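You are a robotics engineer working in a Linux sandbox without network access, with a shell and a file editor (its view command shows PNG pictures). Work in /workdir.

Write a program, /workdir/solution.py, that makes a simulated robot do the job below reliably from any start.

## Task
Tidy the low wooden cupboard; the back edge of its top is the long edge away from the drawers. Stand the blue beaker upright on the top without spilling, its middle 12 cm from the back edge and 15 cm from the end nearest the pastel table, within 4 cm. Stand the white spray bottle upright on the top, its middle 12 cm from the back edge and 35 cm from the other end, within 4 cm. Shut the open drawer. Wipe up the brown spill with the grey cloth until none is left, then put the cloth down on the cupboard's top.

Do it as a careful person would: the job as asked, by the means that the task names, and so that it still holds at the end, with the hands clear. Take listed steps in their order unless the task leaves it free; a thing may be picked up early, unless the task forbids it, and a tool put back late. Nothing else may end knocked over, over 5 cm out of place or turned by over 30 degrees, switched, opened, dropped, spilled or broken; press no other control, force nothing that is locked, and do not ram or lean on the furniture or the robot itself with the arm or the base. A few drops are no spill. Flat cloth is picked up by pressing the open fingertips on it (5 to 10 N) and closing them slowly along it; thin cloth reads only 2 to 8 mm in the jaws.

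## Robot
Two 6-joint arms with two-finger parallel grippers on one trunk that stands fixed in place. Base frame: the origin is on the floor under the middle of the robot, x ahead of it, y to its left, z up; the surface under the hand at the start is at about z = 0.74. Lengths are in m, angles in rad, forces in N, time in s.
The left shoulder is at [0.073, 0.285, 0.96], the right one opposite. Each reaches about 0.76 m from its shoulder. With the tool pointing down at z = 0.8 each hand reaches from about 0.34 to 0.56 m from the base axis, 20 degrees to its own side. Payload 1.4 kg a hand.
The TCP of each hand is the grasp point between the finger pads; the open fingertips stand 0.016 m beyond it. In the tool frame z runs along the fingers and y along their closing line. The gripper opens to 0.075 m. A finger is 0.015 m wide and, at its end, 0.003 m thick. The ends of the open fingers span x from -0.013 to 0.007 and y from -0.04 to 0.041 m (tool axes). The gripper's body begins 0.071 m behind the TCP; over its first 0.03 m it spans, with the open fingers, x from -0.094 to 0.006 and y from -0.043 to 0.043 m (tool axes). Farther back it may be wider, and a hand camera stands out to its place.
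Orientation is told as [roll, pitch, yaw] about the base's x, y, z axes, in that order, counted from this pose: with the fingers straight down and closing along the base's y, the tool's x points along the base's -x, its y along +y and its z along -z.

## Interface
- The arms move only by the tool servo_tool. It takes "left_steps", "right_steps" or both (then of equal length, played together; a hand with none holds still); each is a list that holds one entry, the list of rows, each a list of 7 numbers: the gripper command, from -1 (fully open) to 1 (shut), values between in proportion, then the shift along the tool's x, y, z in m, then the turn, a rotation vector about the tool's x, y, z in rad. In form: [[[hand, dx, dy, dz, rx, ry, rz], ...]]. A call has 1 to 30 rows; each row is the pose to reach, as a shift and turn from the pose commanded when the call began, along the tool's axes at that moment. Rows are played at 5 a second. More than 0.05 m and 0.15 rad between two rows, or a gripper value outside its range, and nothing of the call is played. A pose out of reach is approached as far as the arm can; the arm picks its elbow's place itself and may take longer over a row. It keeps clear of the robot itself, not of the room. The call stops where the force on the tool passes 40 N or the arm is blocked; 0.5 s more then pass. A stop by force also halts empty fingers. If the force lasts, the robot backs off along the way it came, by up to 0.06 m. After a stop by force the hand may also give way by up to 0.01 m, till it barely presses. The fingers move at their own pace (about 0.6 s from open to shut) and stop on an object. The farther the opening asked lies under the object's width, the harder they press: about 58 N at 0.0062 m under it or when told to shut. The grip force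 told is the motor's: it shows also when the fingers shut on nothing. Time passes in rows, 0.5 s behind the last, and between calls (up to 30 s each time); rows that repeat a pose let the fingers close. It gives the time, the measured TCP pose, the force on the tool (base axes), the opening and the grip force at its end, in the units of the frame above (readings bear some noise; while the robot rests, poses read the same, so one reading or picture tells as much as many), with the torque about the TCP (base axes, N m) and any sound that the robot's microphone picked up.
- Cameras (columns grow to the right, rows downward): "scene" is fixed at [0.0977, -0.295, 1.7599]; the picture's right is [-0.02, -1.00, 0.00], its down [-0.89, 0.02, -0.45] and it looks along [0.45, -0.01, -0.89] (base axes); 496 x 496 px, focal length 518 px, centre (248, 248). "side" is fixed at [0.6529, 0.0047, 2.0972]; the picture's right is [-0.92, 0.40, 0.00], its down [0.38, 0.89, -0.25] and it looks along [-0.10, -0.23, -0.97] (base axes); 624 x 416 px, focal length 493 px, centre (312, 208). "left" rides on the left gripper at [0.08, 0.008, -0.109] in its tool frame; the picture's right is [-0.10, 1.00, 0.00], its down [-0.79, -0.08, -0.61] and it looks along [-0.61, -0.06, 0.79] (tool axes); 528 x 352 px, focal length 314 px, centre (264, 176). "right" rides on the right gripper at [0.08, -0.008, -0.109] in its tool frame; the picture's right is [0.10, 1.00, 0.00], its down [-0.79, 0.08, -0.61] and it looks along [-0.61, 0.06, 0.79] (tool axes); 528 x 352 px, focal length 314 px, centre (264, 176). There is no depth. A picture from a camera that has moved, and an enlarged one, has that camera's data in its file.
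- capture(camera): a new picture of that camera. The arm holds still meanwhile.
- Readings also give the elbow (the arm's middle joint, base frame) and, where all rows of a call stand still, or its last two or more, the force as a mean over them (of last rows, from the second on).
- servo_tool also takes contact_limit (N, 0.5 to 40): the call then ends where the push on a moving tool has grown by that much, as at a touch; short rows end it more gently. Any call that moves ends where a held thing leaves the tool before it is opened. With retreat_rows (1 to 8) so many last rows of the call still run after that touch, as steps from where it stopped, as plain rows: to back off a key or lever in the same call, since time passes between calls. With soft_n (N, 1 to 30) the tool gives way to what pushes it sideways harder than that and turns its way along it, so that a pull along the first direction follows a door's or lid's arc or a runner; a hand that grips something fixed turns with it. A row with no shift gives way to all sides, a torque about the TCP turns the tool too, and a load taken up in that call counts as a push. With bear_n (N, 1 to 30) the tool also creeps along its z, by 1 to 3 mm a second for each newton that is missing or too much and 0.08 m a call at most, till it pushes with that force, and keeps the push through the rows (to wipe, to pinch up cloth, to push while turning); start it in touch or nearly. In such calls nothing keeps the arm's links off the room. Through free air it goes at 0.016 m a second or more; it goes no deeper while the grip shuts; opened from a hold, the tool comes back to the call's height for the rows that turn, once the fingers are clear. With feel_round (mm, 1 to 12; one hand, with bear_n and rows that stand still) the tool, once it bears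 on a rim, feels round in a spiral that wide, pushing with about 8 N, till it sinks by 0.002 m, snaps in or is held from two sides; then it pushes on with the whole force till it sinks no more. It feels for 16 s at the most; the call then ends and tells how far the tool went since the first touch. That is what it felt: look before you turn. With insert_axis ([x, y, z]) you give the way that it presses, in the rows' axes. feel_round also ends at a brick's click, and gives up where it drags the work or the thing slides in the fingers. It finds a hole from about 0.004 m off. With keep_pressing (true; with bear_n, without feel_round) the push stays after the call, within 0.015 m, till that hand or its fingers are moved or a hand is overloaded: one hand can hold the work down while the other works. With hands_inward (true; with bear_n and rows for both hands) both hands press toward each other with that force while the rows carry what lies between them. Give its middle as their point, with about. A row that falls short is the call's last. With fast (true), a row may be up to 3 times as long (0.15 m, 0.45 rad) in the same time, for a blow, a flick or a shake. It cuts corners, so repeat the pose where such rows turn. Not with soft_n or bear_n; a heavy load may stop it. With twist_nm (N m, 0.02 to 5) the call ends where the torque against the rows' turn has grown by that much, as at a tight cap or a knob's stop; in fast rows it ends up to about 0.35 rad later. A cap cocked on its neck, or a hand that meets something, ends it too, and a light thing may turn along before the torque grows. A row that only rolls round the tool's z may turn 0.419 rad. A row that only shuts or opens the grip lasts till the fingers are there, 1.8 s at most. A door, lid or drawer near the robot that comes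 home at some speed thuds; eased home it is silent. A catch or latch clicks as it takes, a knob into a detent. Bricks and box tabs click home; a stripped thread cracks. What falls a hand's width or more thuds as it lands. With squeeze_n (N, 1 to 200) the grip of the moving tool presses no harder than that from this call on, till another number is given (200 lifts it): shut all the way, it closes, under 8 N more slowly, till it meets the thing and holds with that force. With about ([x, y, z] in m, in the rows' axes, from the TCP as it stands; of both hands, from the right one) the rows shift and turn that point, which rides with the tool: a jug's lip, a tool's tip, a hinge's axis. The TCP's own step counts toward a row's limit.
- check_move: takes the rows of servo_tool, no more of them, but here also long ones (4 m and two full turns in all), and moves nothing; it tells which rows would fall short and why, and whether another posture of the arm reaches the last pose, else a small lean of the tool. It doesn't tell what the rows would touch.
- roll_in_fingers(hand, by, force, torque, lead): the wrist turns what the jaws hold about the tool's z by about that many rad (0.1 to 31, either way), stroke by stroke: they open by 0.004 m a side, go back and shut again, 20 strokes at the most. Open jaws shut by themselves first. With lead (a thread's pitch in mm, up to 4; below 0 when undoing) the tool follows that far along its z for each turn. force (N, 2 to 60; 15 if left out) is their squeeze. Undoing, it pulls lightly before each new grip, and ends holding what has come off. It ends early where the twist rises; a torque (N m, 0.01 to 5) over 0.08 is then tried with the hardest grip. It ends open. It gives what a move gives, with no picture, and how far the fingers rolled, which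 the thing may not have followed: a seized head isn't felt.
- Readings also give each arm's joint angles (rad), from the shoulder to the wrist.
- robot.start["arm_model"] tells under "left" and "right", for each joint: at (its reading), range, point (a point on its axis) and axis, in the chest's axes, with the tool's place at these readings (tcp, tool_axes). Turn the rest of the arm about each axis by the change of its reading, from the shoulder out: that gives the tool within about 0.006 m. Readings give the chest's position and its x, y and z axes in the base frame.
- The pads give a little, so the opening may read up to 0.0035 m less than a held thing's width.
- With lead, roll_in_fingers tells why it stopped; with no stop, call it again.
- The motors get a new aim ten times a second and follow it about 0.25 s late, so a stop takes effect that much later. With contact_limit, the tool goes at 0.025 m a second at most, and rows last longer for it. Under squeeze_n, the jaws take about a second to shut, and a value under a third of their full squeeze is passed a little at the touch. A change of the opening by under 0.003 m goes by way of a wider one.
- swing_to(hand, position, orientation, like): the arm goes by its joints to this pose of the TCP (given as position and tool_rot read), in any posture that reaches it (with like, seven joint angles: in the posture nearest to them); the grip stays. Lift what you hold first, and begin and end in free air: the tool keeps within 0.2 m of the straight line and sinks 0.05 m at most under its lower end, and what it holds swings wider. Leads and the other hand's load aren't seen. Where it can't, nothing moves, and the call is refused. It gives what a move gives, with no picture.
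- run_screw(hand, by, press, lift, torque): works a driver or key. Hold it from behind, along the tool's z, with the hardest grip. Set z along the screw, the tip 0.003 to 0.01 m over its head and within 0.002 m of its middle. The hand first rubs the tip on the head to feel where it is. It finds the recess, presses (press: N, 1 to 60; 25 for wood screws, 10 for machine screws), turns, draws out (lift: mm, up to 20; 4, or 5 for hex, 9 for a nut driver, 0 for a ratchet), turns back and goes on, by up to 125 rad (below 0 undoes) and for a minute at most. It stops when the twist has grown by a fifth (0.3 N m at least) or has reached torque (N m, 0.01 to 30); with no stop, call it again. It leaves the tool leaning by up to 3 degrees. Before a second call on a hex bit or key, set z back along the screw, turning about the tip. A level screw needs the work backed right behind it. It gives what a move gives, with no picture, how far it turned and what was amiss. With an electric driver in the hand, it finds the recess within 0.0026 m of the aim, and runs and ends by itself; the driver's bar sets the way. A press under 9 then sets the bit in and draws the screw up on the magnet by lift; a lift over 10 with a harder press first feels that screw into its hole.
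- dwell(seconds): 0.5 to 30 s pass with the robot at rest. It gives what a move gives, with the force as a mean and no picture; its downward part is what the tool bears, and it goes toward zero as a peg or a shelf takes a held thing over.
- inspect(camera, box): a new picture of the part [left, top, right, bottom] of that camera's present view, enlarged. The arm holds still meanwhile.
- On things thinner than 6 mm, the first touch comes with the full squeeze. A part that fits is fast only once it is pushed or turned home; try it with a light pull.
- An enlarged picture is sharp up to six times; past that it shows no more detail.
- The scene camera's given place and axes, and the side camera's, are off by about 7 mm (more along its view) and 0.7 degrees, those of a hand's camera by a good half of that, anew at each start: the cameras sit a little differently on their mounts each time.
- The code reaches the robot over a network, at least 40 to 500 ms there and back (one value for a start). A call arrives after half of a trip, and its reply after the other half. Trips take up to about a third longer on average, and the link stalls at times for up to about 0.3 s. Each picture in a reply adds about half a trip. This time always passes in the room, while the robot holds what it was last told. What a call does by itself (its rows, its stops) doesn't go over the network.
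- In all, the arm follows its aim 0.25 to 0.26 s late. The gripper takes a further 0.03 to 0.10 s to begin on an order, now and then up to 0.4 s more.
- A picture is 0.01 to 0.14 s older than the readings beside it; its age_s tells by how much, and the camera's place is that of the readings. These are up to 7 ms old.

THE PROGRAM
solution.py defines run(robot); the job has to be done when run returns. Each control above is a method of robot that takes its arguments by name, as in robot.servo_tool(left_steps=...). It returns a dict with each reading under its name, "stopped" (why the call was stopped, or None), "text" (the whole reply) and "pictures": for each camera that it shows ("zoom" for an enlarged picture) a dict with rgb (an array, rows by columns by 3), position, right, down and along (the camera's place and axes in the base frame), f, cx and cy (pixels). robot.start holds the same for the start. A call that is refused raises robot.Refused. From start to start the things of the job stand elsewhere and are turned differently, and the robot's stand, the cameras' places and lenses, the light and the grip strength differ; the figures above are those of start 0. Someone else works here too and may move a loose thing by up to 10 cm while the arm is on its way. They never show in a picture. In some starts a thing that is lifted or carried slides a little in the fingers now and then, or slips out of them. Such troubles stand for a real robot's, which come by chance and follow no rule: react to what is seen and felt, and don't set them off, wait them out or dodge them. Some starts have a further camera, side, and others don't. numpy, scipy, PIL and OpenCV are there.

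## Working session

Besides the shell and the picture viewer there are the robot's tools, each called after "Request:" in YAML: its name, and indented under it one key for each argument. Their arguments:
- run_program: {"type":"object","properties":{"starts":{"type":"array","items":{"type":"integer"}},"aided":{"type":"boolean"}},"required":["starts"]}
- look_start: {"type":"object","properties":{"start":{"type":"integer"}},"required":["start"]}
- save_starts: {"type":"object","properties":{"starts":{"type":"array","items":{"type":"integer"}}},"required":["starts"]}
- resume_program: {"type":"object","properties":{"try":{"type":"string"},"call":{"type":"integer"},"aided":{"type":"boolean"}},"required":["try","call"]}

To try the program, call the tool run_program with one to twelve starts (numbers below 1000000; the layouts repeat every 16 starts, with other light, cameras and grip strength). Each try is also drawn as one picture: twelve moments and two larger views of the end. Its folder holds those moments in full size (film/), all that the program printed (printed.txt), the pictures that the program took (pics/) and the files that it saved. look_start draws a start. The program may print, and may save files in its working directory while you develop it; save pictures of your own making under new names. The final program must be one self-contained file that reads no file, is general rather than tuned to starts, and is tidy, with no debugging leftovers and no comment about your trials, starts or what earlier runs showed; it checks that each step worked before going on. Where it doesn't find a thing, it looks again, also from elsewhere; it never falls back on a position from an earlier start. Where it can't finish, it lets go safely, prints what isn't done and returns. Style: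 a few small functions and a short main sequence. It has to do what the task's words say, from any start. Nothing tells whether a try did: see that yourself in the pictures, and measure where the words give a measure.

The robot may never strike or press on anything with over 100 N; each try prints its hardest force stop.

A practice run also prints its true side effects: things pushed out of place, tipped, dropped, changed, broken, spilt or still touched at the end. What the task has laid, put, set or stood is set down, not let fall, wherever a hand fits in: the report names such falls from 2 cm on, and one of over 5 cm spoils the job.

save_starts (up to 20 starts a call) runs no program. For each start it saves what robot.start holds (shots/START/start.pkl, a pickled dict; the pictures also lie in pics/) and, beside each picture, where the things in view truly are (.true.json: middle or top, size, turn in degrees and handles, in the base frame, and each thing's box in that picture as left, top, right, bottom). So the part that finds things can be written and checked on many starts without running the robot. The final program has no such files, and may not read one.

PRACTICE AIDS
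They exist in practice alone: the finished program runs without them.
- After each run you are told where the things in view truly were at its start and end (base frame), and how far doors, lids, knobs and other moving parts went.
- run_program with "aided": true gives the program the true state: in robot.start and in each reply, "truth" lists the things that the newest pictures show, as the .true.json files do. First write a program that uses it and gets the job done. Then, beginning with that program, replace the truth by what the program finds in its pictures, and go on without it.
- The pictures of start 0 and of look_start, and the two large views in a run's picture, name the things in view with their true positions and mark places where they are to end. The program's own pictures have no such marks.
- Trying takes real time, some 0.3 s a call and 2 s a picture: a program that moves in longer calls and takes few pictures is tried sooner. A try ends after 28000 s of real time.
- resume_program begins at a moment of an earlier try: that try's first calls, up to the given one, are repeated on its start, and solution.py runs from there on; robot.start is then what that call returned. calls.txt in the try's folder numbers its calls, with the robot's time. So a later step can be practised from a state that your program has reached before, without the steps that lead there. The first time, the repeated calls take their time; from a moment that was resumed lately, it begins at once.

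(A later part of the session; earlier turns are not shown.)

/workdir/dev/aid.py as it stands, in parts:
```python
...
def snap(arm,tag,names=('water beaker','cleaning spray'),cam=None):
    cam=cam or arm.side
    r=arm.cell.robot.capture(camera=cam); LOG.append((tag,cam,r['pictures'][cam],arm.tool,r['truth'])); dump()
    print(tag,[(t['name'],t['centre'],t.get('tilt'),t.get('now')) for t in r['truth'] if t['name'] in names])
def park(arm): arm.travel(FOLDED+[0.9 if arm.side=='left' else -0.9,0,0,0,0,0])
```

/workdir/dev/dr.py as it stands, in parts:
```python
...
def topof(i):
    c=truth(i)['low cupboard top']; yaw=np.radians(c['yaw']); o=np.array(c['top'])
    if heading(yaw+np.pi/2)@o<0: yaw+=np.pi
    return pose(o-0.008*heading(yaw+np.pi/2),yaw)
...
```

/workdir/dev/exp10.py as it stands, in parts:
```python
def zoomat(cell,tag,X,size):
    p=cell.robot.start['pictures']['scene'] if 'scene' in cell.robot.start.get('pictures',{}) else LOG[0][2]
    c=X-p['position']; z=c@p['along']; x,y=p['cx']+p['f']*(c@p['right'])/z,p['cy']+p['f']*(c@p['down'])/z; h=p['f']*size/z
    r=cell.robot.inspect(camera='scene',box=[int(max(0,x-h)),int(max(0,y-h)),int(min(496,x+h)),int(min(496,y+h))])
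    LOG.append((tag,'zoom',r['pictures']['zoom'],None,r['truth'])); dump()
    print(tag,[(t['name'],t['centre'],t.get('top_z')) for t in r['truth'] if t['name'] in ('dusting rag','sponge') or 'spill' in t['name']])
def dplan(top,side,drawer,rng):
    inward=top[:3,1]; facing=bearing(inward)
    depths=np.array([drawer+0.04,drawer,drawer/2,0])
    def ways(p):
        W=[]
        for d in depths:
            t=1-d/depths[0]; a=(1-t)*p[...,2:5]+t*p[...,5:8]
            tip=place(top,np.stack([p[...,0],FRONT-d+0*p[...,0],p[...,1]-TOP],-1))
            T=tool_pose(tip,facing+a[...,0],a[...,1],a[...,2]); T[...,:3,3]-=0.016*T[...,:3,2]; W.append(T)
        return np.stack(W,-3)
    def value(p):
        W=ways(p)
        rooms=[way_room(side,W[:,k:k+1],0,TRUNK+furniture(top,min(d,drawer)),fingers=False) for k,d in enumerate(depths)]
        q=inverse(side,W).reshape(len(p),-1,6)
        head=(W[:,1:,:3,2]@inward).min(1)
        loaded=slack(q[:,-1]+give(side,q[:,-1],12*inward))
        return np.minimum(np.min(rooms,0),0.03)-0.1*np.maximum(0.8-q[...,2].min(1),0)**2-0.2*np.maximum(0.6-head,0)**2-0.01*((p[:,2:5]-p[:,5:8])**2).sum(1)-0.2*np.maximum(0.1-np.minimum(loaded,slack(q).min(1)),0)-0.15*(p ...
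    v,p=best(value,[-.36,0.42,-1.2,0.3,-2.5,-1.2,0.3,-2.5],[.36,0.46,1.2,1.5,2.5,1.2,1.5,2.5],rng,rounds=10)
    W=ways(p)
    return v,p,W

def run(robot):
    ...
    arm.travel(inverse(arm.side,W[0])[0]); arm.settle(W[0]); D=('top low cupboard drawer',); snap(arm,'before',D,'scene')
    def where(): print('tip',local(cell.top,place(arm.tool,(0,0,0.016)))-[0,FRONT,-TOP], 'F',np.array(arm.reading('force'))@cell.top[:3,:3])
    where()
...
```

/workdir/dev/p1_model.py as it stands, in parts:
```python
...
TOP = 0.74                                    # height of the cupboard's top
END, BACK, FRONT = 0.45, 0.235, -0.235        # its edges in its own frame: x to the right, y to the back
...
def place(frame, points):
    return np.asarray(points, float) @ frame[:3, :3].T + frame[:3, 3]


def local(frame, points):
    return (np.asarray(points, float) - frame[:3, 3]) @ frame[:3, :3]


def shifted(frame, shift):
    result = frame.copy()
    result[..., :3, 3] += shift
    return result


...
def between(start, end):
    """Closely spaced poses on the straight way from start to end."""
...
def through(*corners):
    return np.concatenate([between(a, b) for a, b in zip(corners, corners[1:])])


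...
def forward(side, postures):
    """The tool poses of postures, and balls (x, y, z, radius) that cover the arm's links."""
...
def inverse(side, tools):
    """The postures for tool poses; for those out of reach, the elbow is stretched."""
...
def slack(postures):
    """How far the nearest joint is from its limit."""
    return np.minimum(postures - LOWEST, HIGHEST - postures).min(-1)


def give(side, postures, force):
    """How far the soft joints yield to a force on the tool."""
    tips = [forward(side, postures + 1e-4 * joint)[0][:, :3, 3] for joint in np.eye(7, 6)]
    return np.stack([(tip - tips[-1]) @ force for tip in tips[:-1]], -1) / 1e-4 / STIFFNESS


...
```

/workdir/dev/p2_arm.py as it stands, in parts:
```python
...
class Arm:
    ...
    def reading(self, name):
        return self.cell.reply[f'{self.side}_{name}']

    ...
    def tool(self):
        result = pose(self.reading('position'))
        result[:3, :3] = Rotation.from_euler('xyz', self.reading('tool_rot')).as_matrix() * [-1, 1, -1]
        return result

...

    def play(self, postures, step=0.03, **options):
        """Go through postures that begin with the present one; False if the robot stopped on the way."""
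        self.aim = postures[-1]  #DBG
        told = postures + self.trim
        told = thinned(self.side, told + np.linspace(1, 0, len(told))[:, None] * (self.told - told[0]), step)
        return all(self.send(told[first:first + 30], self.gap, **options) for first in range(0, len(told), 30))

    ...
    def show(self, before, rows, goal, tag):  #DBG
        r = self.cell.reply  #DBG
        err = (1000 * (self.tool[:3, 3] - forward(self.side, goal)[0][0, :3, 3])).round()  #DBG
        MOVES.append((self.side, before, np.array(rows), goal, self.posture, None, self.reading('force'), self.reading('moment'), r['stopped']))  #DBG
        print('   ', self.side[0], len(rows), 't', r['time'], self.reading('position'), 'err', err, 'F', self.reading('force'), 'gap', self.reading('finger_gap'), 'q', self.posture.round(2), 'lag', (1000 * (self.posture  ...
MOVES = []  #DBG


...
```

Request:
run_program:
  starts: [0,1,2,4,8,10]
  aided: true

```text
start 0: the program crashed; ended at 27 s after 10 calls; force stops 1, the hardest at 40 N; side effects: none; picture: runs/025_start0/film.png
truly, at the start (base frame, m): water beaker middle [0.464, -0.585, 0.805], turned 99.0 degrees; low cupboard top top [0.506, -0.364, 0.74], turned -135.0 degrees; cleaning spray middle [0.787, -0.207, 0.875], turned 121.0 degrees; top low cupboard drawer middle [0.371, -0.23, 0.355], slid to 0.1 (shut 0.0, open 0.365); dusting rag middle [0.637, -0.102, 0.743]; sponge middle [0.385, -0.421, 0.756]; left low cupboard door middle [0.496, -0.039, 0.61], turned to 0.0 degrees (shut 0.0, open 108.0); right low cupboard door middle [0.181, -0.355, 0.61], turned to 0.0 degrees (shut 0.0, open 108.0)
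truly, at the end (base frame, m): water beaker middle [0.464, -0.585, 0.805], turned 99.0 degrees; low cupboard top top [0.506, -0.364, 0.74], turned -135.0 degrees; cleaning spray middle [0.787, -0.207, 0.875], turned 121.0 degrees; top low cupboard drawer middle [0.374, -0.233, 0.355], slid to 0.096 (shut 0.0, open 0.365); dusting rag middle [0.637, -0.102, 0.743]; left low cupboard door middle [0.496, -0.039, 0.61], turned to 0.0 degrees (shut 0.0, open 108.0); sponge middle [0.385, -0.421, 0.756]
truly, parts that move: top low cupboard drawer slides from 0 (shut) to 365 (open) mm: 100 at the start, 96 to 100 on the way, 96 at the end; left low cupboard door turns from 0 (shut) to 108 (open) degrees: 0 at the start, 0 to 0 on the way, 0 at the end; right low cupboard door turns from 0 (shut) to 108 (open) degrees: 0 at the start, 0 to 0 on the way, 0 at the end
    l 21 t 5.3 [0.2171, 0.4995, 1.1481] err [-1.  1.  1.] F [2.8, -0.8, 4.2] gap 0.0751 q [ 0.91 -0.74  1.99  0.76 -0.   -0.  ] lag [ 6.  6. -9.  7. -4. -2.]   
    r 15 t 9.2 [0.2181, -0.4977, 1.1466] err [ 0.  1. -1.] F [-2.5, -2.2, -0.3] gap 0.0749 q [-0.89 -0.75  2.    0.76 -0.   -0.  ] lag [ 6.  1. -3.  7. -3. -3.]   
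plan left 0.023768173569839474 [-0.2324  0.4598 -0.0558  0.9058  1.0676 -0.2278  0.8756  1.2221]
    l 30 t 19.1 [0.4421, 0.209, 0.5354] err [ 51. 128.  66.] F [0.4, 0.8, 2.4] gap 0.0 q [-0.22  1.38  1.95 -0.74 -0.2   0.71] lag [  4. -15.  -5.  24.   3.  -3.]   
    l 12 t 22.2 [0.3927, 0.0807, 0.4714] err [2. 0. 2.] F [0.9, 0.6, 2.0] gap 0.0 q [-0.61  1.86  1.74 -1.35 -0.18  1.21] lag [  4. -12.   6.  10.  -1.  -2.]   
before [('top low cupboard drawer', [0.371, -0.23, 0.355], None, 0.1)]
tip [-0.2336 -0.139   0.4615] F [-1.0607  0.2121  2.    ]
    l 6 t 24.2 [0.4143, 0.0591, 0.466] err [-6.  6. -4.] F [-0.5, 0.7, -1.3] gap 0.0 q [-0.61  1.86  1.62 -1.21 -0.21  1.29] lag [  3.  12.  15. -17.   3.   0.]   
tip [-0.2331 -0.1087  0.4559] F [-0.1414 -0.8485 -1.3   ]
touch [('top low cupboard drawer', [0.371, -0.23, 0.355], None, 0.1)]
    l 9 t 26.6 [0.4184, 0.0525, 0.4489] err [-38.  35. -21.] F [-0.3, 1.4, 0.9] gap 0.0 q [-0.61  1.86  1.52 -1.01 -0.23  1.34] lag [  6.   8. 121. -39.  27. -45.]  stopped in row 8 (left hand): the force on the tool passed its limit at 40 N (the readings are from after the stop); the commanded pose is now the measured one ['stops so far: 1, the hardest at 40 N', 'stopped in row 8 (left hand): the force on the tool passed its limit at 40 N (the readings are from after the stop); the commanded pose is now the measured one']
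Traceback (most recent call last):
  File "solution.py", line 435, in run
    arm.move(W[2],step=0.006); where(); snap(arm,'half',D,'scene')
    ~~~~~~~~^^^^^^^^^^^^^^^^^
  File "solution.py", line 292, in move
    raise Trouble(f'the {self.side} arm was stopped: {self.cell.reply["stopped"]}')
<run_path>.Trouble: the left arm was stopped: stopped in row 8 (left hand): the force on the tool passed its limit at 40 N (the readings are from after the stop); the commanded pose is now the measured one

start 1: the program ran to its end; ended at 58 s after 24 calls; force stops 0; side effects: none; picture: runs/025_start1/film.png
truly, at the start (base frame, m): water beaker middle [0.697, 0.473, 0.805], turned 16.0 degrees; low cupboard top top [0.506, 0.435, 0.74], turned -45.0 degrees; cleaning spray middle [0.355, 0.828, 0.875], turned -115.0 degrees; top low cupboard drawer middle [0.371, 0.301, 0.355], slid to 0.1 (shut 0.0, open 0.365); dusting rag middle [0.243, 0.566, 0.743]; sponge middle [0.595, 0.241, 0.756]; left low cupboard door middle [0.181, 0.425, 0.61], turned to 0.0 degrees (shut 0.0, open 108.0); right low cupboard door middle [0.496, 0.11, 0.61], turned to 0.0 degrees (shut 0.0, open 108.0)
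truly, at the end (base frame, m): water beaker middle [0.697, 0.473, 0.805], turned 16.0 degrees; low cupboard top top [0.506, 0.435, 0.74], turned -45.0 degrees; cleaning spray middle [0.355, 0.828, 0.875], turned -115.0 degrees; top low cupboard drawer middle [0.43, 0.359, 0.355], slid to 0.0174 (shut 0.0, open 0.365); dusting rag middle [0.243, 0.566, 0.743]; cleaning spray trigger middle [0.37, 0.862, 0.965], turned to -0.0 degrees (shut 0.0, open 20.0)
truly, parts that move: top low cupboard drawer slides from 0 (shut) to 365 (open) mm: 100 at the start, 17.4 to 100 on the way, 17.4 at the end; left low cupboard door turns from 0 (shut) to 108 (open) degrees: 0 at the start, 0 to 0 on the way, 0 at the end; right low cupboard door turns from 0 (shut) to 108 (open) degrees: 0 at the start, 0 to 0 on the way, 0 at the end; cleaning spray trigger turns from 0 (shut) to 20 (open) degrees: -0 at the start, -0 to -0 on the way, -0 at the end
pboard drawer', [0.371, 0.301, 0.355], None, 0.1)]
tip [ 0.1546 -0.1399  0.4581] F [-2.8284  0.5657  3.8   ]
    l 5 t 24.8 [0.3547, 0.0647, 0.4685] err [ -7. -14.  -0.] F [-3.3, -4.5, 0.1] gap 0.0 q [-0.95  1.73  1.32 -0.11  0.75 -0.37] lag [-25. -16. -10.  24. -35. -17.]   
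tip [ 0.1589 -0.1155  0.457 ] F [ 0.8485 -5.5154  0.1   ]
touch [('top low cupboard drawer', [0.371, 0.301, 0.355], None, 0.0999)]
    l 9 t 27.6 [0.3694, 0.0705, 0.4572] err [-27. -44. -11.] F [-12.5, -9.6, 4.6] gap 0.0 q [-0.9   1.76  1.36 -0.31  0.7  -0.19] lag [ -78.  -24.    4.   30. -140.  -39.]   
tip [ 0.1663 -0.1015  0.4457] F [ -2.0506 -15.6271   4.6   ]
half [('top low cupboard drawer', [0.378, 0.307, 0.355], None, 0.0904)]
    l 10 t 30.4 [0.4057, 0.1034, 0.449] err [-25. -46. -18.] F [-16.3, -8.9, 11.8] gap 0.0 q [-0.8   1.84  1.34 -0.54  0.72  0.03] lag [ -78.  -17.   13.   28. -158.  -49.]   
tip [ 0.1695 -0.0519  0.4385] F [ -5.2326 -17.8191  11.8   ]
home [('top low cupboard drawer', [0.412, 0.341, 0.355], None, 0.0428)]
    l 16 t 34.7 [0.4119, 0.1082, 0.4491] err [-19. -41. -17.] F [-9.0, -8.1, 3.3] gap 0.0 q [-0.78  1.84  1.33 -0.55  0.73  0.03] lag [ -61.  -12.    2.   21. -151.  -47.]   
tip [ 0.1704 -0.044   0.4387] F [ -0.6364 -12.0915   3.3   ]
push [('top low cupboard drawer', [0.418, 0.347, 0.355], None, 0.0337)]
    l 16 t 38.9 [0.4168, 0.113, 0.4489] err [-14. -36. -18.] F [-6.2, -5.1, 2.0] gap 0.0 q [-0.77  1.85  1.33 -0.56  0.73  0.04] lag [ -45.   -5.   -5.    9. -147.  -39.]   
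tip [ 0.1704 -0.0369  0.4386] F [-0.7778 -7.9903  2.    ]
push [('top low cupboard drawer', [0.423, 0.353, 0.355], None, 0.0262)]
    l 16 t 43.0 [0.4217, 0.1192, 0.4502] err [ -9. -30. -16.] F [-0.3, -4.9, -4.0] gap 0.0 q [-0.75  1.85  1.33 -0.6   0.74  0.05] lag [ -28.   -1.    2.  -26. -140.  -26.]   
tip [ 0.1695 -0.0289  0.4401] F [ 3.2527 -3.677  -4.    ]
push [('top low cupboard drawer', [0.43, 0.359, 0.355], None, 0.0174)]
    l 8 t 45.5 [0.3301, 0.0613, 0.4643] err [-4. 10. -5.] F [0.0, 1.7, -1.2] gap 0.0 q [-0.99  1.74  1.3   0.01  0.72 -0.48] lag [ 4. 10.  8. -5.  5. 12.]   
    l 30 t 52.5 [0.6636, 0.1771, 1.0768] err [ 446. -322.  -71.] F [5.5, -1.4, -1.9] gap 0.0 q [-0.24  0.45  1.64 -0.46  0.31 -0.62] lag [-8. 12. -7. -7.  7. -6.]   
    l 21 t 57.3 [0.2197, 0.4998, 1.1518] err [2. 1. 4.] F [3.2, -1.0, 1.3] gap 0.0 q [ 0.89 -0.74  1.99  0.75  0.01 -0.01] lag [ -8.   8. -14.  -3.   9.  -9.]   
after [('top low cupboard drawer', [0.43, 0.359, 0.355], None, 0.0174)]

start 2: the program crashed; ended at 26 s after 11 calls; force stops 1, the hardest at 40 N; side effects: none; picture: runs/025_start2/film.png
truly, at the start (base frame, m): water beaker middle [0.509, -0.489, 0.805], turned -16.0 degrees; low cupboard top top [0.576, -0.293, 0.74], turned -135.0 degrees; cleaning spray middle [0.794, -0.265, 0.875], turned -9.0 degrees; top low cupboard drawer middle [0.442, -0.159, 0.355], slid to 0.1 (shut 0.0, open 0.365); dusting rag middle [0.708, -0.031, 0.743]; lid middle [0.006, -0.701, 0.877], turned -135.0 degrees; sponge middle [0.342, -0.465, 0.756]; spare rice jar middle [0.006, -0.701, 0.807], turned -135.0 degrees; white dish middle [-0.156, -0.693, 0.747], turned -135.0 degrees
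truly, at the end (base frame, m): water beaker middle [0.509, -0.489, 0.805], turned -16.0 degrees; low cupboard top top [0.576, -0.293, 0.74], turned -135.0 degrees; cleaning spray middle [0.794, -0.265, 0.875], turned -9.0 degrees; top low cupboard drawer middle [0.443, -0.161, 0.355], slid to 0.098 (shut 0.0, open 0.365); dusting rag middle [0.708, -0.031, 0.743]; left low cupboard door middle [0.567, 0.031, 0.61], turned to 0.0 degrees (shut 0.0, open 108.0); lid middle [0.006, -0.701, 0.877], turned -135.0 degrees; sponge middle [0.342, -0.465, 0.756]; right low cupboard door middle [0.251, -0.284, 0.61], turned to 0.0 degrees (shut 0.0, open 108.0); spare rice jar middle [0.006, -0.701, 0.807], turned -135.0 degrees
truly, parts that move: top low cupboard drawer slides from 0 (shut) to 365 (open) mm: 100 at the start, 98 to 100 on the way, 98 at the end; left low cupboard door turns from 0 (shut) to 108 (open) degrees: 0 at the start, 0 to 0 on the way, 0 at the end; right low cupboard door turns from 0 (shut) to 108 (open) degrees: 0 at the start, 0 to 0 on the way, 0 at the end
1.5, 3.0] gap 0.0749 q [ 0.9  -0.75  2.    0.76 -0.   -0.  ] lag [ 1. -2. -3. 14. -4. -3.]   
    r 15 t 8.8 [0.2163, -0.4988, 1.1477] err [-1. -0.  0.] F [-0.2, -0.2, 2.2] gap 0.0747 q [-0.9  -0.75  1.99  0.76 -0.   -0.  ] lag [ -4.   3. -10.  13.  -0.  -5.]   
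plan left 0.022337663795068238 [-0.1585  0.4592 -0.3028  0.8947  0.8861 -0.2953  0.88    1.1003]
    l 30 t 18.4 [0.4826, 0.2458, 0.529] err [ 71. 145.  60.] F [-1.1, 1.6, 4.9] gap 0.0 q [-0.09  1.46  1.86 -0.79 -0.33  1.2 ] lag [ 6. -5.  0.  7.  8. -3.]   
    l 9 t 20.9 [0.4113, 0.1044, 0.467] err [-0.  3. -2.] F [0.8, 0.7, -1.6] gap 0.0 q [-0.4   1.81  1.71 -1.14 -0.5   1.36] lag [ 2.  2.  0.  8. 16.  1.]   
    l 1 t 21.7 [0.4099, 0.1011, 0.468] err [-2.  0. -1.] F [-0.4, 0.5, -1.0] gap 0.0 q [-0.4   1.81  1.71 -1.14 -0.52  1.36] lag [ 2.  3.  1. 10. 11.  2.]   
before [('top low cupboard drawer', [0.442, -0.159, 0.355], None, 0.1)]
tip [-0.1574 -0.1413  0.4579] F [-0.0707 -0.6364 -1.    ]
    l 6 t 23.8 [0.4382, 0.0732, 0.4703] err [-2.  1.  1.] F [-1.0, 1.5, 2.0] gap 0.0 q [-0.45  1.81  1.58 -1.04 -0.49  1.38] lag [ 6.  1.  8. -8. -2. -2.]   
tip [-0.1577 -0.1014  0.4604] F [-0.3536 -1.7678  2.    ]
touch [('top low cupboard drawer', [0.442, -0.159, 0.355], None, 0.1)]
    l 9 t 25.5 [0.4375, 0.0729, 0.4618] err [-38.  36.  -8.] F [-0.1, 1.8, 3.5] gap 0.0 q [-0.45  1.81  1.55 -0.95 -0.49  1.38] lag [ 52. -22. 182. -91. -38. -35.]  stopped in row 5 (left hand): the force on the tool passed its limit at 40 N (the readings are from after the stop); the commanded pose is now the measured one ['stops so far: 1, the hardest at 40 N', 'stopped in row 5 (left hand): the force on the tool passed its limit at 40 N (the readings are from after the stop); the commanded pose is now the measured one']
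Traceback (most recent call last):
  File "solution.py", line 435, in run
    arm.move(W[2],step=0.006); where(); snap(arm,'half',D,'scene')
    ~~~~~~~~^^^^^^^^^^^^^^^^^
  File "solution.py", line 292, in move
    raise Trouble(f'the {self.side} arm was stopped: {self.cell.reply["stopped"]}')
<run_path>.Trouble: the left arm was stopped: stopped in row 5 (left hand): the force on the tool passed its limit at 40 N (the readings are from after the stop); the commanded pose is now the measured one

start 4: the program ran to its end; ended at 55 s after 25 calls; force stops 0; side effects: none; picture: runs/025_start4/film.png
truly, at the start (base frame, m): water beaker middle [0.174, -0.652, 0.805], turned 43.0 degrees; low cupboard top top [0.3, -0.515, 0.74], turned -180.0 degrees; cleaning spray middle [0.544, -0.632, 0.875], turned -139.0 degrees; top low cupboard drawer middle [0.3, -0.325, 0.355], slid to 0.1 (shut 0.0, open 0.365); dusting rag middle [0.578, -0.422, 0.743]; sponge middle [0.017, -0.47, 0.756]
truly, at the end (base frame, m): water beaker middle [0.174, -0.652, 0.805], turned 43.0 degrees; low cupboard top top [0.3, -0.515, 0.74], turned -180.0 degrees; cleaning spray middle [0.544, -0.632, 0.875], turned -139.0 degrees; top low cupboard drawer middle [0.3, -0.394, 0.355], slid to 0.0309 (shut 0.0, open 0.365); dusting rag middle [0.578, -0.422, 0.743]; cleaning spray trigger middle [0.572, -0.608, 0.965], turned to -0.0 degrees (shut 0.0, open 20.0); sponge middle [0.017, -0.47, 0.756]
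truly, parts that move: top low cupboard drawer slides from 0 (shut) to 365 (open) mm: 100 at the start, 30.9 to 100 on the way, 30.9 at the end; cleaning spray trigger turns from 0 (shut) to 20 (open) degrees: -0 at the start, -0 to -0 on the way, -0 at the end; left low cupboard door turns from 0 (shut) to 108 (open) degrees: 0 at the start, 0 to 0 on the way, 0 at the end; right low cupboard door turns from 0 (shut) to 108 (open) degrees: 0 at the start, 0 to 0 on the way, 0 at the end; bottom low cupboard drawer slides from 0 (shut) to 365 (open) mm: 0 at the start, 0 to 0 on the way, 0 at the end
.0, 1.8] gap 0.0 q [ 0.68  1.85  0.92  0.28 -0.77  0.53] lag [ -1. -10.   1.  -7.   2.  -2.]   
before [('top low cupboard drawer', [0.3, -0.325, 0.355], None, 0.1)]
tip [-0.1417 -0.1397  0.4584] F [-0.7  0.   1.8]
    r 5 t 25.0 [0.4286, -0.159, 0.4646] err [-5.  4. -5.] F [-2.9, -0.2, 3.9] gap 0.0 q [ 0.64  1.84  1.01  0.22 -0.82  0.59] lag [ 10.  -6.  14. -28.  15.  -6.]   
tip [-0.1362 -0.104   0.4538] F [2.9 0.2 3.9]
touch [('top low cupboard drawer', [0.3, -0.325, 0.355], None, 0.1)]
    r 9 t 27.8 [0.4384, -0.1641, 0.4616] err [ 4. 47. -7.] F [-7.6, 7.5, 6.5] gap 0.0 q [ 0.6   1.84  1.03  0.17 -0.82  0.69] lag [ 63. -22. -13. -48. 101.  29.]   
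tip [-0.146  -0.0989  0.4507] F [ 7.6 -7.5  6.5]
half [('top low cupboard drawer', [0.3, -0.325, 0.355], None, 0.0999)]
    r 10 t 30.7 [0.4503, -0.1851, 0.4587] err [15. 75. -9.] F [-8.4, 12.9, 7.1] gap 0.0 q [ 0.54  1.84  1.01  0.16 -0.82  0.74] lag [ 95. -42. -22. -57. 183.  29.]   
tip [-0.1574 -0.0776  0.4479] F [  8.4 -12.9   7.1]
home [('top low cupboard drawer', [0.3, -0.345, 0.355], None, 0.0805)]
    r 16 t 34.9 [0.4525, -0.2008, 0.4571] err [ 17.  59. -11.] F [-3.5, 11.3, 3.1] gap 0.0 q [ 0.51  1.85  1.02  0.14 -0.84  0.73] lag [ 65. -33. -15. -78. 162.  17.]   
tip [-0.1595 -0.0615  0.4465] F [  3.5 -11.3   3.1]
push [('top low cupboard drawer', [0.3, -0.362, 0.355], None, 0.0631)]
    r 16 t 39.2 [0.4523, -0.216, 0.4567] err [ 17.  44. -11.] F [-3.7, 3.4, 4.1] gap 0.0 q [ 0.48  1.86  1.01  0.15 -0.87  0.74] lag [ 40. -21. -25. -66. 134.  22.]   
tip [-0.159  -0.0458  0.4464] F [ 3.7 -3.4  4.1]
push [('top low cupboard drawer', [0.3, -0.379, 0.355], None, 0.0458)]
    r 16 t 43.5 [0.4524, -0.2291, 0.4569] err [ 17.  31. -11.] F [4.4, 6.3, -5.5] gap 0.0 q [ 0.46  1.87  1.02  0.13 -0.9   0.73] lag [ 18. -17. -13. -85. 106.  15.]   
tip [-0.159  -0.0323  0.447 ] F [-4.4 -6.3 -5.5]
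push [('top low cupboard drawer', [0.3, -0.394, 0.355], None, 0.0309)]
    r 8 t 46.0 [0.4286, -0.1307, 0.4668] err [-5. -7. -4.] F [-1.0, -2.1, 1.9] gap 0.0 q [ 0.68  1.86  0.92  0.29 -0.78  0.54] lag [-4. -1.  5.  2. -5.  5.]   
    r 30 t 53.0 [0.391, -0.486, 1.1125] err [173.  13. -35.] F [2.7, -1.4, 3.7] gap 0.0 q [-0.49 -0.13  1.62  0.78 -0.07  0.12] lag [  9.  10. -13.   2. -15.   6.]   
    r 6 t 54.9 [0.2184, -0.4983, 1.1479] err [1. 0. 1.] F [2.4, 1.5, 0.3] gap 0.0 q [-0.88 -0.75  2.    0.75 -0.02  0.01] lag [ 15.   0.   0.  -1. -19.   9.]   
after [('top low cupboard drawer', [0.3, -0.394, 0.355], None, 0.0309)]

start 8: the program ran to its end; ended at 70 s after 24 calls; force stops 0; side effects: none; picture: runs/025_start8/film.png
truly, at the start (base frame, m): water beaker middle [0.575, -0.541, 0.805], turned 29.0 degrees; low cupboard top top [0.576, -0.364, 0.74], turned -135.0 degrees; cleaning spray middle [0.824, -0.208, 0.875], turned -145.0 degrees; top low cupboard drawer middle [0.442, -0.23, 0.355], slid to 0.1 (shut 0.0, open 0.365); dusting rag middle [0.708, -0.102, 0.743]; sponge middle [0.437, -0.508, 0.756]; right low cupboard door middle [0.251, -0.355, 0.61], turned to 0.0 degrees (shut 0.0, open 108.0)
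truly, at the end (base frame, m): water beaker middle [0.575, -0.541, 0.805], turned 29.0 degrees; low cupboard top top [0.576, -0.364, 0.74], turned -135.0 degrees; cleaning spray middle [0.824, -0.208, 0.875], turned -145.0 degrees; top low cupboard drawer middle [0.513, -0.301, 0.355], slid to -0.0 (shut 0.0, open 0.365); dusting rag middle [0.708, -0.102, 0.743]; sponge middle [0.437, -0.508, 0.756]
truly, parts that move: top low cupboard drawer slides from 0 (shut) to 365 (open) mm: 100 at the start, -0 to 100 on the way, -0 at the end; right low cupboard door turns from 0 (shut) to 108 (open) degrees: 0 at the start, 0 to 0 on the way, 0 at the end; left low cupboard door turns from 0 (shut) to 108 (open) degrees: 0 at the start, 0 to 0 on the way, 0 at the end; bottom low cupboard drawer slides from 0 (shut) to 365 (open) mm: 0 at the start, 0 to 0 on the way, 0 at the end; cleaning spray trigger turns from 0 (shut) to 20 (open) degrees: -0 at the start, -0 to -0 on the way, -0 at the end
[('top low cupboard drawer', [0.442, -0.23, 0.355], None, 0.1)]
tip [ 0.1378 -0.1392  0.4571] F [1.1314 2.1213 4.3   ]
    r 9 t 29.6 [0.2195, -0.2007, 0.4694] err [-12.  11.  -1.] F [-7.4, 8.2, 5.7] gap 0.0004 q [ 0.95  1.73  1.61  0.14 -0.43 -0.07] lag [ 19. -19. -11.  42.  70.  34.]   
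tip [ 0.1403 -0.1171  0.4557] F [ -0.5657 -11.0309   5.7   ]
touch [('top low cupboard drawer', [0.442, -0.23, 0.355], None, 0.1)]
    r 15 t 34.3 [0.2418, -0.2251, 0.4572] err [-22.  22. -12.] F [-11.5, 12.8, 8.2] gap 0.0004 q [ 0.89  1.77  1.7  -0.12 -0.49 -0.42] lag [ 38. -30.   2.  45. 172.  52.]   
tip [ 0.1403 -0.0837  0.4434] F [ -0.9192 -17.1827   8.2   ]
half [('top low cupboard drawer', [0.466, -0.254, 0.355], None, 0.0662)]
    r 17 t 39.4 [0.2834, -0.2728, 0.4558] err [-14.  10. -12.] F [-10.3, 9.6, 6.8] gap 0.0004 q [ 0.76  1.89  1.79 -0.6  -0.69 -0.96] lag [35. -9.  8. 36. 91. 31.]   ['heard: click']
tip [ 0.142  -0.0182  0.4435] F [  0.495  -14.0714   6.8   ]
home [('top low cupboard drawer', [0.512, -0.3, 0.355], None, 0.0009)]
    r 16 t 44.3 [0.2839, -0.2731, 0.4557] err [-13.  10. -12.] F [-9.5, 8.3, 7.3] gap 0.0004 q [ 0.76  1.89  1.79 -0.61 -0.69 -0.96] lag [32. -5.  8. 25. 91. 21.]   
tip [ 0.1418 -0.0176  0.4434] F [  0.8485 -12.5865   7.3   ]
push [('top low cupboard drawer', [0.513, -0.301, 0.355], None, -0.0)]
    r 16 t 49.3 [0.2841, -0.273, 0.4556] err [-13.  10. -13.] F [-8.9, 7.3, 7.2] gap 0.0004 q [ 0.76  1.9   1.79 -0.62 -0.69 -0.96] lag [32. -4. 10. 18. 90. 21.]   
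tip [ 0.1415 -0.0175  0.4433] F [  1.1314 -11.4551   7.2   ]
push [('top low cupboard drawer', [0.513, -0.301, 0.355], None, -0.0)]
    r 16 t 54.2 [0.2843, -0.2728, 0.4554] err [-13.  10. -13.] F [-9.1, 7.8, 6.3] gap 0.0004 q [ 0.76  1.9   1.79 -0.62 -0.69 -0.97] lag [32. -4.  8. 16. 90. 17.]   
tip [ 0.1412 -0.0175  0.4431] F [  0.9192 -11.9501   6.3   ]
push [('top low cupboard drawer', [0.513, -0.301, 0.355], None, -0.0)]
    r 12 t 58.4 [0.2004, -0.1919, 0.467] err [-4. -8. -4.] F [0.9, -1.9, -1.7] gap 0.0004 q [ 0.98  1.73  1.6   0.18 -0.38  0.14] lag [-4. 14. -2. -4. -7. -7.]   
    r 30 t 65.7 [0.4512, -0.2807, 1.0669] err [233. 218. -80.] F [5.3, -0.9, 3.9] gap 0.0004 q [-0.08  0.17  1.36  1.07  0.34 -0.11] lag [ 6. 12. -9.  5. -2. -4.]   
    r 13 t 69.3 [0.2186, -0.4973, 1.1477] err [1. 1. 0.] F [-2.3, -0.8, -2.2] gap 0.0004 q [-0.9  -0.75  2.    0.75  0.   -0.  ] lag [ 5.  0. -3.  4.  5. -5.]   
after [('top low cupboard drawer', [0.513, -0.301, 0.355], None, -0.0)]

start 10: the program ran to its end; ended at 56 s after 24 calls; force stops 0; side effects: none; picture: runs/025_start10/film.png
truly, at the start (base frame, m): water beaker middle [0.631, -0.565, 0.805], turned -62.0 degrees; low cupboard top top [0.506, -0.435, 0.74], turned -135.0 degrees; cleaning spray middle [0.772, -0.385, 0.875], turned 63.0 degrees; top low cupboard drawer middle [0.371, -0.301, 0.355], slid to 0.1 (shut 0.0, open 0.365); dusting rag middle [0.637, -0.173, 0.743]; sponge middle [0.366, -0.511, 0.756]; right low cupboard door middle [0.181, -0.425, 0.61], turned to 0.0 degrees (shut 0.0, open 108.0)
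truly, at the end (base frame, m): water beaker middle [0.631, -0.565, 0.805], turned -62.0 degrees; low cupboard top top [0.506, -0.435, 0.74], turned -135.0 degrees; cleaning spray middle [0.772, -0.385, 0.875], turned 63.0 degrees; top low cupboard drawer middle [0.442, -0.371, 0.355], slid to -0.0 (shut 0.0, open 0.365); dusting rag middle [0.637, -0.173, 0.743]; sponge middle [0.366, -0.511, 0.756]
truly, parts that move: top low cupboard drawer slides from 0 (shut) to 365 (open) mm: 100 at the start, -0 to 100 on the way, -0 at the end; right low cupboard door turns from 0 (shut) to 108 (open) degrees: 0 at the start, 0 to 0 on the way, 0 at the end; left low cupboard door turns from 0 (shut) to 108 (open) degrees: 0 at the start, 0 to 0 on the way, 0 at the end; bottom low cupboard drawer slides from 0 (shut) to 365 (open) mm: 0 at the start, 0 to 0 on the way, 0 at the end; cleaning spray trigger turns from 0 (shut) to 20 (open) degrees: -0 at the start, -0 to -0 on the way, -0 at the end
ore [('top low cupboard drawer', [0.371, -0.301, 0.355], None, 0.1)]
tip [-0.1439 -0.141   0.4514] F [1.5556 1.4142 3.    ]
    r 5 t 23.7 [0.3342, -0.0634, 0.4596] err [-20.  24.  -3.] F [-7.8, 7.7, 2.1] gap 0.0 q [ 0.97  1.72  1.42 -0.23 -0.67  0.29] lag [ 49. -25.   4.  34.  81.  29.]   
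tip [-0.146  -0.1321  0.4474] F [  0.0707 -10.9602   2.1   ]
touch [('top low cupboard drawer', [0.371, -0.301, 0.355], None, 0.0998)]
    r 9 t 26.5 [0.3606, -0.082, 0.4485] err [-28.  40. -13.] F [-13.6, 7.2, 8.0] gap 0.0 q [ 0.9   1.78  1.42 -0.41 -0.68  0.14] lag [ 72. -22.   5.  41. 150.  45.]   
tip [-0.1523 -0.0999  0.4369] F [  4.5255 -14.7078   8.    ]
half [('top low cupboard drawer', [0.392, -0.321, 0.355], None, 0.0711)]
    r 10 t 29.6 [0.3998, -0.1219, 0.446] err [-23.  35. -14.] F [-13.2, 8.2, 9.4] gap 0.0 q [ 0.79  1.86  1.38 -0.64 -0.77 -0.06] lag [ 69. -17.  26.  27. 119.  36.]   
tip [-0.1522 -0.0424  0.4361] F [  3.5355 -15.1321   9.4   ]
home [('top low cupboard drawer', [0.43, -0.359, 0.355], None, 0.0175)]
    r 16 t 34.0 [0.405, -0.1253, 0.4459] err [-18.  31. -14.] F [-8.3, 8.6, 0.5] gap 0.0 q [ 0.78  1.87  1.36 -0.63 -0.78 -0.06] lag [ 55.  -8.   7.  28. 109.  36.]   
tip [-0.1533 -0.0361  0.4361] F [ -0.2121 -11.9501   0.5   ]
push [('top low cupboard drawer', [0.434, -0.364, 0.355], None, 0.0107)]
    r 16 t 38.5 [0.4107, -0.1306, 0.4456] err [-12.  26. -14.] F [-4.4, 6.5, -0.4] gap 0.0 q [ 0.76  1.88  1.36 -0.67 -0.78 -0.08] lag [ 36.  -0.   3.  -6. 107.  24.]   
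tip [-0.1537 -0.0282  0.436 ] F [-1.4849 -7.7075 -0.4   ]
push [('top low cupboard drawer', [0.44, -0.37, 0.355], None, 0.0021)]
    r 16 t 42.8 [0.4122, -0.1315, 0.446] err [-11.  25. -14.] F [-4.4, 3.2, 1.6] gap 0.0 q [ 0.76  1.88  1.36 -0.66 -0.78 -0.08] lag [ 32.   2.  -0.  -3. 104.  24.]   ['heard: click']
tip [-0.1541 -0.0265  0.4364] F [ 0.8485 -5.374   1.6   ]
push [('top low cupboard drawer', [0.442, -0.371, 0.355], None, -0.0)]
    r 7 t 45.5 [0.3224, -0.0688, 0.4587] err [-4. -9. -5.] F [0.9, 2.6, -5.6] gap 0.0 q [ 0.99  1.72  1.4  -0.13 -0.68  0.36] lag [-4.  9.  3.  4. -5. -4.]   
    r 30 t 52.5 [0.4974, -0.3236, 1.082] err [280. 175. -65.] F [5.6, -0.7, 5.1] gap 0.0 q [-0.11  0.17  1.38  0.85  0.14  0.01] lag [ 3.  5.  4.  9.  6. -7.]   
    r 12 t 55.6 [0.2198, -0.5, 1.1509] err [ 2. -1.  4.] F [2.4, 1.1, 4.6] gap 0.0 q [-0.91 -0.73  1.98  0.76  0.03 -0.01] lag [-13.  17. -23.   9.  28. -12.]   
after [('top low cupboard drawer', [0.442, -0.371, 0.355], None, -0.0)]
```

```bash
cd /workdir/dev; python - <<'E'
exec(open('dr.py').read().split("if __name__")[0])
for i,side,q in ((2,'left',[-0.45,1.81,1.58,-1.04,-0.49,1.38]),(0,'left',[-0.61,1.86,1.62,-1.21,-0.21,1.29]),(4,'right',[0.64,1.84,1.01,0.22,-0.82,0.59]),(8,'right',[0.95,1.73,1.61,0.14,-0.43,-0.07])):
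    q=np.array([q]); top=topof(i)
    C=np.array([(forward(side,q+give(side,q,0.01*e))[0][0,:3,3]-forward(side,q)[0][0,:3,3])/0.01 for e in top[:3,:3].T])@top[:3,:3]
    print(i,'force for 25 mm lead with the tip stuck',np.linalg.solve(C,[0,0.025,0]).round(1),'lead per N',C[1].round(4))
E
python - <<'E'
s=open('/workdir/dev/p2_arm.py').read()
s=s.replace("def play(self, postures, step=0.03, **options):","def play(self, postures, step=0.03, force=(0, 0, 0), **options):").replace("told = postures + self.trim\n","told = postures + self.trim + give(self.side, postures, force)\n")
s=s.replace("        print('   ', self.side[0], len(rows)","        say('   ', self.side[0], len(rows)").replace("MOVES = []  #DBG","MOVES = []  #DBG\ndef say(*a): print(*a, file=open('trace.txt', 'a'))  #DBG")
open('/workdir/dev/p2_arm.py','w').write(s)
s=open('/workdir/dev/aid.py').read()
s=s.replace("    print(tag,[(t['name']","    say(tag,[(t['name']")
open('/workdir/dev/aid.py','w').write(s)
s=open('/workdir/dev/exp10.py').read()
s=s.replace("depths=np.array([drawer+0.04,","depths=np.array([drawer+0.05,")
s=s.replace("loaded=slack(q[:,-1]+give(side,q[:,-1],12*inward))","qq=q[:,1:].reshape(-1,6); loaded=slack(qq+give(side,qq,22*inward)).reshape(len(p),-1).min(1)+0.1")
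s=s[:s.index("    def where()")]+'''    def where(): return local(cell.top,place(arm.tool,(0,0,0.016)))-[0,FRONT,-TOP]
    way=through(*W,shifted(W[-1],0.02*inward)); depth=way[:,:3,3]@inward
    force=0; n=0
    while force<28:
        before=arm.tool[:3,3]@inward; n+=1
        aim=way[min(np.searchsorted(depth,before+0.012),len(way)-1)]
        arm.play(inverse(arm.side,between(arm.tool,aim)),0.008,force*inward); r=cell.reply
        went=arm.tool[:3,3]@inward-before
        say('force',force,'went',round(went,4),'tip',where(),'F',np.array(arm.reading('force'))@cell.top[:3,:3],r['stopped'],{k:r[k] for k in r if not k.startswith(('left','right','chest','text','truth','pict','stopped'))})
        if 'click' in r['text']: break
        if went<0.005: force+=3
    print('calls',n,'force',force,where())
    k=np.searchsorted(depth,arm.tool[:3,3]@inward)
    arm.play(inverse(arm.side,way[k::-1]),0.02); park(arm); snap(arm,'after',D,'scene')
'''
open('/workdir/dev/exp10.py','w').write(s)
E
cat p1_model.py p2_arm.py aid.py exp10.py > ../solution.py; python fake.py 0 1 2 4 8 10
```

```text
2 force for 25 mm lead with the tip stuck [ -1.6  32.1 -36.8] lead per N [-0.0016  0.0078  0.0062]
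0 force for 25 mm lead with the tip stuck [ -5.1  27.1 -31. ] lead per N [-0.0004  0.0081  0.0063]
4 force for 25 mm lead with the tip stuck [-3.6  5.6 -2.9] lead per N [ 0.0032  0.0065 -0.0002]
8 force for 25 mm lead with the tip stuck [ 0.1 12.  -7.2] lead per N [0.0009 0.0029 0.0014]
0 4.1 s rows 235 plan left 0.0229462814749116 [-0.1907  0.457  -0.3193  0.733   1.1842 -0.3467  0.8734  1.1913]
1 4.4 s rows 197 plan left 0.02635184049726427 [ 0.1376  0.4576 -0.3188  0.6706  1.0215 -0.2882  0.9419  1.1655]
2 5.2 s rows 232 plan left 0.022873642641011355 [-0.1524  0.46   -0.2825  0.7197  0.956  -0.3223  0.891   1.1129]
4 4.0 s rows 186 plan right 0.021496550314458678 [-0.1379  0.4488  0.6758  0.6295 -0.7542  0.4482  0.9623 -0.847 ]
8 4.3 s rows 193 plan right 0.01867826672223424 [-0.1417  0.4592  0.7453  0.783  -0.5071  0.502   0.9293 -0.8274]
10 3.8 s rows 179 plan right 0.026210016780413112 [-0.1285  0.4537  0.1752  0.5986 -1.0063  0.2562  0.9805 -1.1509]
```

Request:
run_program:
  starts: [0,1,4,8]
  aided: true

```text
start 0: the program ran to its end; ended at 81 s after 25 calls; force stops 1, the hardest at 40 N; side effects: none; picture: runs/026_start0/film.png
truly, at the start (base frame, m): water beaker middle [0.464, -0.585, 0.805], turned 99.0 degrees; low cupboard top top [0.506, -0.364, 0.74], turned -135.0 degrees; cleaning spray middle [0.787, -0.207, 0.875], turned 121.0 degrees; top low cupboard drawer middle [0.371, -0.23, 0.355], slid to 0.1 (shut 0.0, open 0.365); dusting rag middle [0.637, -0.102, 0.743]; sponge middle [0.385, -0.421, 0.756]; left low cupboard door middle [0.496, -0.039, 0.61], turned to 0.0 degrees (shut 0.0, open 108.0); right low cupboard door middle [0.181, -0.355, 0.61], turned to 0.0 degrees (shut 0.0, open 108.0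)
truly, at the end (base frame, m): water beaker middle [0.464, -0.585, 0.805], turned 99.0 degrees; low cupboard top top [0.506, -0.364, 0.74], turned -135.0 degrees; cleaning spray middle [0.787, -0.207, 0.875], turned 121.0 degrees; top low cupboard drawer middle [0.375, -0.233, 0.355], slid to 0.095 (shut 0.0, open 0.365); dusting rag middle [0.637, -0.102, 0.743]; sponge middle [0.385, -0.421, 0.756]
truly, parts that move: top low cupboard drawer slides from 0 (shut) to 365 (open) mm: 100 at the start, 95 to 100 on the way, 95 at the end; left low cupboard door turns from 0 (shut) to 108 (open) degrees: 0 at the start, 0 to 0 on the way, 0 at the end; right low cupboard door turns from 0 (shut) to 108 (open) degrees: 0 at the start, 0 to 0 on the way, 0 at the end
plan left 0.0229462814749116 [-0.1907  0.457  -0.3193  0.733   1.1842 -0.3467  0.8734  1.1913]
calls 14 force 30 [-0.1993 -0.0949  0.4528]

start 1: the program ran to its end; ended at 56 s after 31 calls; force stops 0; side effects: none; picture: runs/026_start1/film.png
truly, at the start (base frame, m): water beaker middle [0.697, 0.473, 0.805], turned 16.0 degrees; low cupboard top top [0.506, 0.435, 0.74], turned -45.0 degrees; cleaning spray middle [0.355, 0.828, 0.875], turned -115.0 degrees; top low cupboard drawer middle [0.371, 0.301, 0.355], slid to 0.1 (shut 0.0, open 0.365); dusting rag middle [0.243, 0.566, 0.743]; sponge middle [0.595, 0.241, 0.756]; left low cupboard door middle [0.181, 0.425, 0.61], turned to 0.0 degrees (shut 0.0, open 108.0); right low cupboard door middle [0.496, 0.11, 0.61], turned to 0.0 degrees (shut 0.0, open 108.0)
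truly, at the end (base frame, m): water beaker middle [0.697, 0.473, 0.805], turned 16.0 degrees; low cupboard top top [0.506, 0.435, 0.74], turned -45.0 degrees; cleaning spray middle [0.355, 0.828, 0.875], turned -115.0 degrees; top low cupboard drawer middle [0.442, 0.371, 0.355], slid to -0.0 (shut 0.0, open 0.365); dusting rag middle [0.243, 0.566, 0.743]; cleaning spray trigger middle [0.37, 0.862, 0.965], turned to -0.0 degrees (shut 0.0, open 20.0)
truly, parts that move: top low cupboard drawer slides from 0 (shut) to 365 (open) mm: 100 at the start, -0 to 100 on the way, -0 at the end; left low cupboard door turns from 0 (shut) to 108 (open) degrees: 0 at the start, 0 to 0 on the way, 0 at the end; right low cupboard door turns from 0 (shut) to 108 (open) degrees: 0 at the start, 0 to 0 on the way, 0 at the end; cleaning spray trigger turns from 0 (shut) to 20 (open) degrees: -0 at the start, -0 to -0 on the way, -0 at the end
plan left 0.02635184049726427 [ 0.1376  0.4576 -0.3188  0.6706  1.0215 -0.2882  0.9419  1.1655]
calls 19 force 15 [ 0.1326 -0.0086  0.4585]

start 4: the program ran to its end; ended at 54 s after 29 calls; force stops 0; side effects: none; picture: runs/026_start4/film.png
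truly, at the start (base frame, m): water beaker middle [0.174, -0.652, 0.805], turned 43.0 degrees; low cupboard top top [0.3, -0.515, 0.74], turned -180.0 degrees; cleaning spray middle [0.544, -0.632, 0.875], turned -139.0 degrees; top low cupboard drawer middle [0.3, -0.325, 0.355], slid to 0.1 (shut 0.0, open 0.365); dusting rag middle [0.578, -0.422, 0.743]; sponge middle [0.017, -0.47, 0.756]
truly, at the end (base frame, m): water beaker middle [0.174, -0.652, 0.805], turned 43.0 degrees; low cupboard top top [0.3, -0.515, 0.74], turned -180.0 degrees; cleaning spray middle [0.544, -0.632, 0.875], turned -139.0 degrees; top low cupboard drawer middle [0.3, -0.425, 0.355], slid to -0.0 (shut 0.0, open 0.365); dusting rag middle [0.578, -0.422, 0.743]; cleaning spray trigger middle [0.572, -0.608, 0.965], turned to -0.0 degrees (shut 0.0, open 20.0); sponge middle [0.017, -0.47, 0.756]
truly, parts that move: top low cupboard drawer slides from 0 (shut) to 365 (open) mm: 100 at the start, -0 to 100 on the way, -0 at the end; cleaning spray trigger turns from 0 (shut) to 20 (open) degrees: -0 at the start, -0 to -0 on the way, -0 at the end; left low cupboard door turns from 0 (shut) to 108 (open) degrees: 0 at the start, 0 to 0 on the way, 0 at the end; right low cupboard door turns from 0 (shut) to 108 (open) degrees: 0 at the start, 0 to 0 on the way, 0 at the end; bottom low cupboard drawer slides from 0 (shut) to 365 (open) mm: 0 at the start, 0 to 0 on the way, 0 at the end
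plan right 0.021496550314458678 [-0.1379  0.4488  0.6758  0.6295 -0.7542  0.4482  0.9623 -0.847 ]
calls 17 force 18 [-0.1266  0.0037  0.4411]

start 8: the program ran to its end; ended at 65 s after 28 calls; force stops 0; side effects: none; picture: runs/026_start8/film.png
truly, at the start (base frame, m): water beaker middle [0.575, -0.541, 0.805], turned 29.0 degrees; low cupboard top top [0.576, -0.364, 0.74], turned -135.0 degrees; cleaning spray middle [0.824, -0.208, 0.875], turned -145.0 degrees; top low cupboard drawer middle [0.442, -0.23, 0.355], slid to 0.1 (shut 0.0, open 0.365); dusting rag middle [0.708, -0.102, 0.743]; sponge middle [0.437, -0.508, 0.756]; right low cupboard door middle [0.251, -0.355, 0.61], turned to 0.0 degrees (shut 0.0, open 108.0)
truly, at the end (base frame, m): water beaker middle [0.575, -0.541, 0.805], turned 29.0 degrees; low cupboard top top [0.576, -0.364, 0.74], turned -135.0 degrees; cleaning spray middle [0.824, -0.208, 0.875], turned -145.0 degrees; top low cupboard drawer middle [0.513, -0.301, 0.355], slid to -0.0 (shut 0.0, open 0.365); dusting rag middle [0.708, -0.102, 0.743]; sponge middle [0.437, -0.508, 0.756]
truly, parts that move: top low cupboard drawer slides from 0 (shut) to 365 (open) mm: 100 at the start, -0 to 100 on the way, -0 at the end; right low cupboard door turns from 0 (shut) to 108 (open) degrees: 0 at the start, 0 to 0 on the way, 0 at the end; left low cupboard door turns from 0 (shut) to 108 (open) degrees: 0 at the start, 0 to 0 on the way, 0 at the end; cleaning spray trigger turns from 0 (shut) to 20 (open) degrees: -0 at the start, -0 to -0 on the way, -0 at the end
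plan right 0.01867826672223424 [-0.1417  0.4592  0.7453  0.783  -0.5071  0.502   0.9293 -0.8274]
calls 16 force 18 [-0.1392 -0.0079  0.4597]
```

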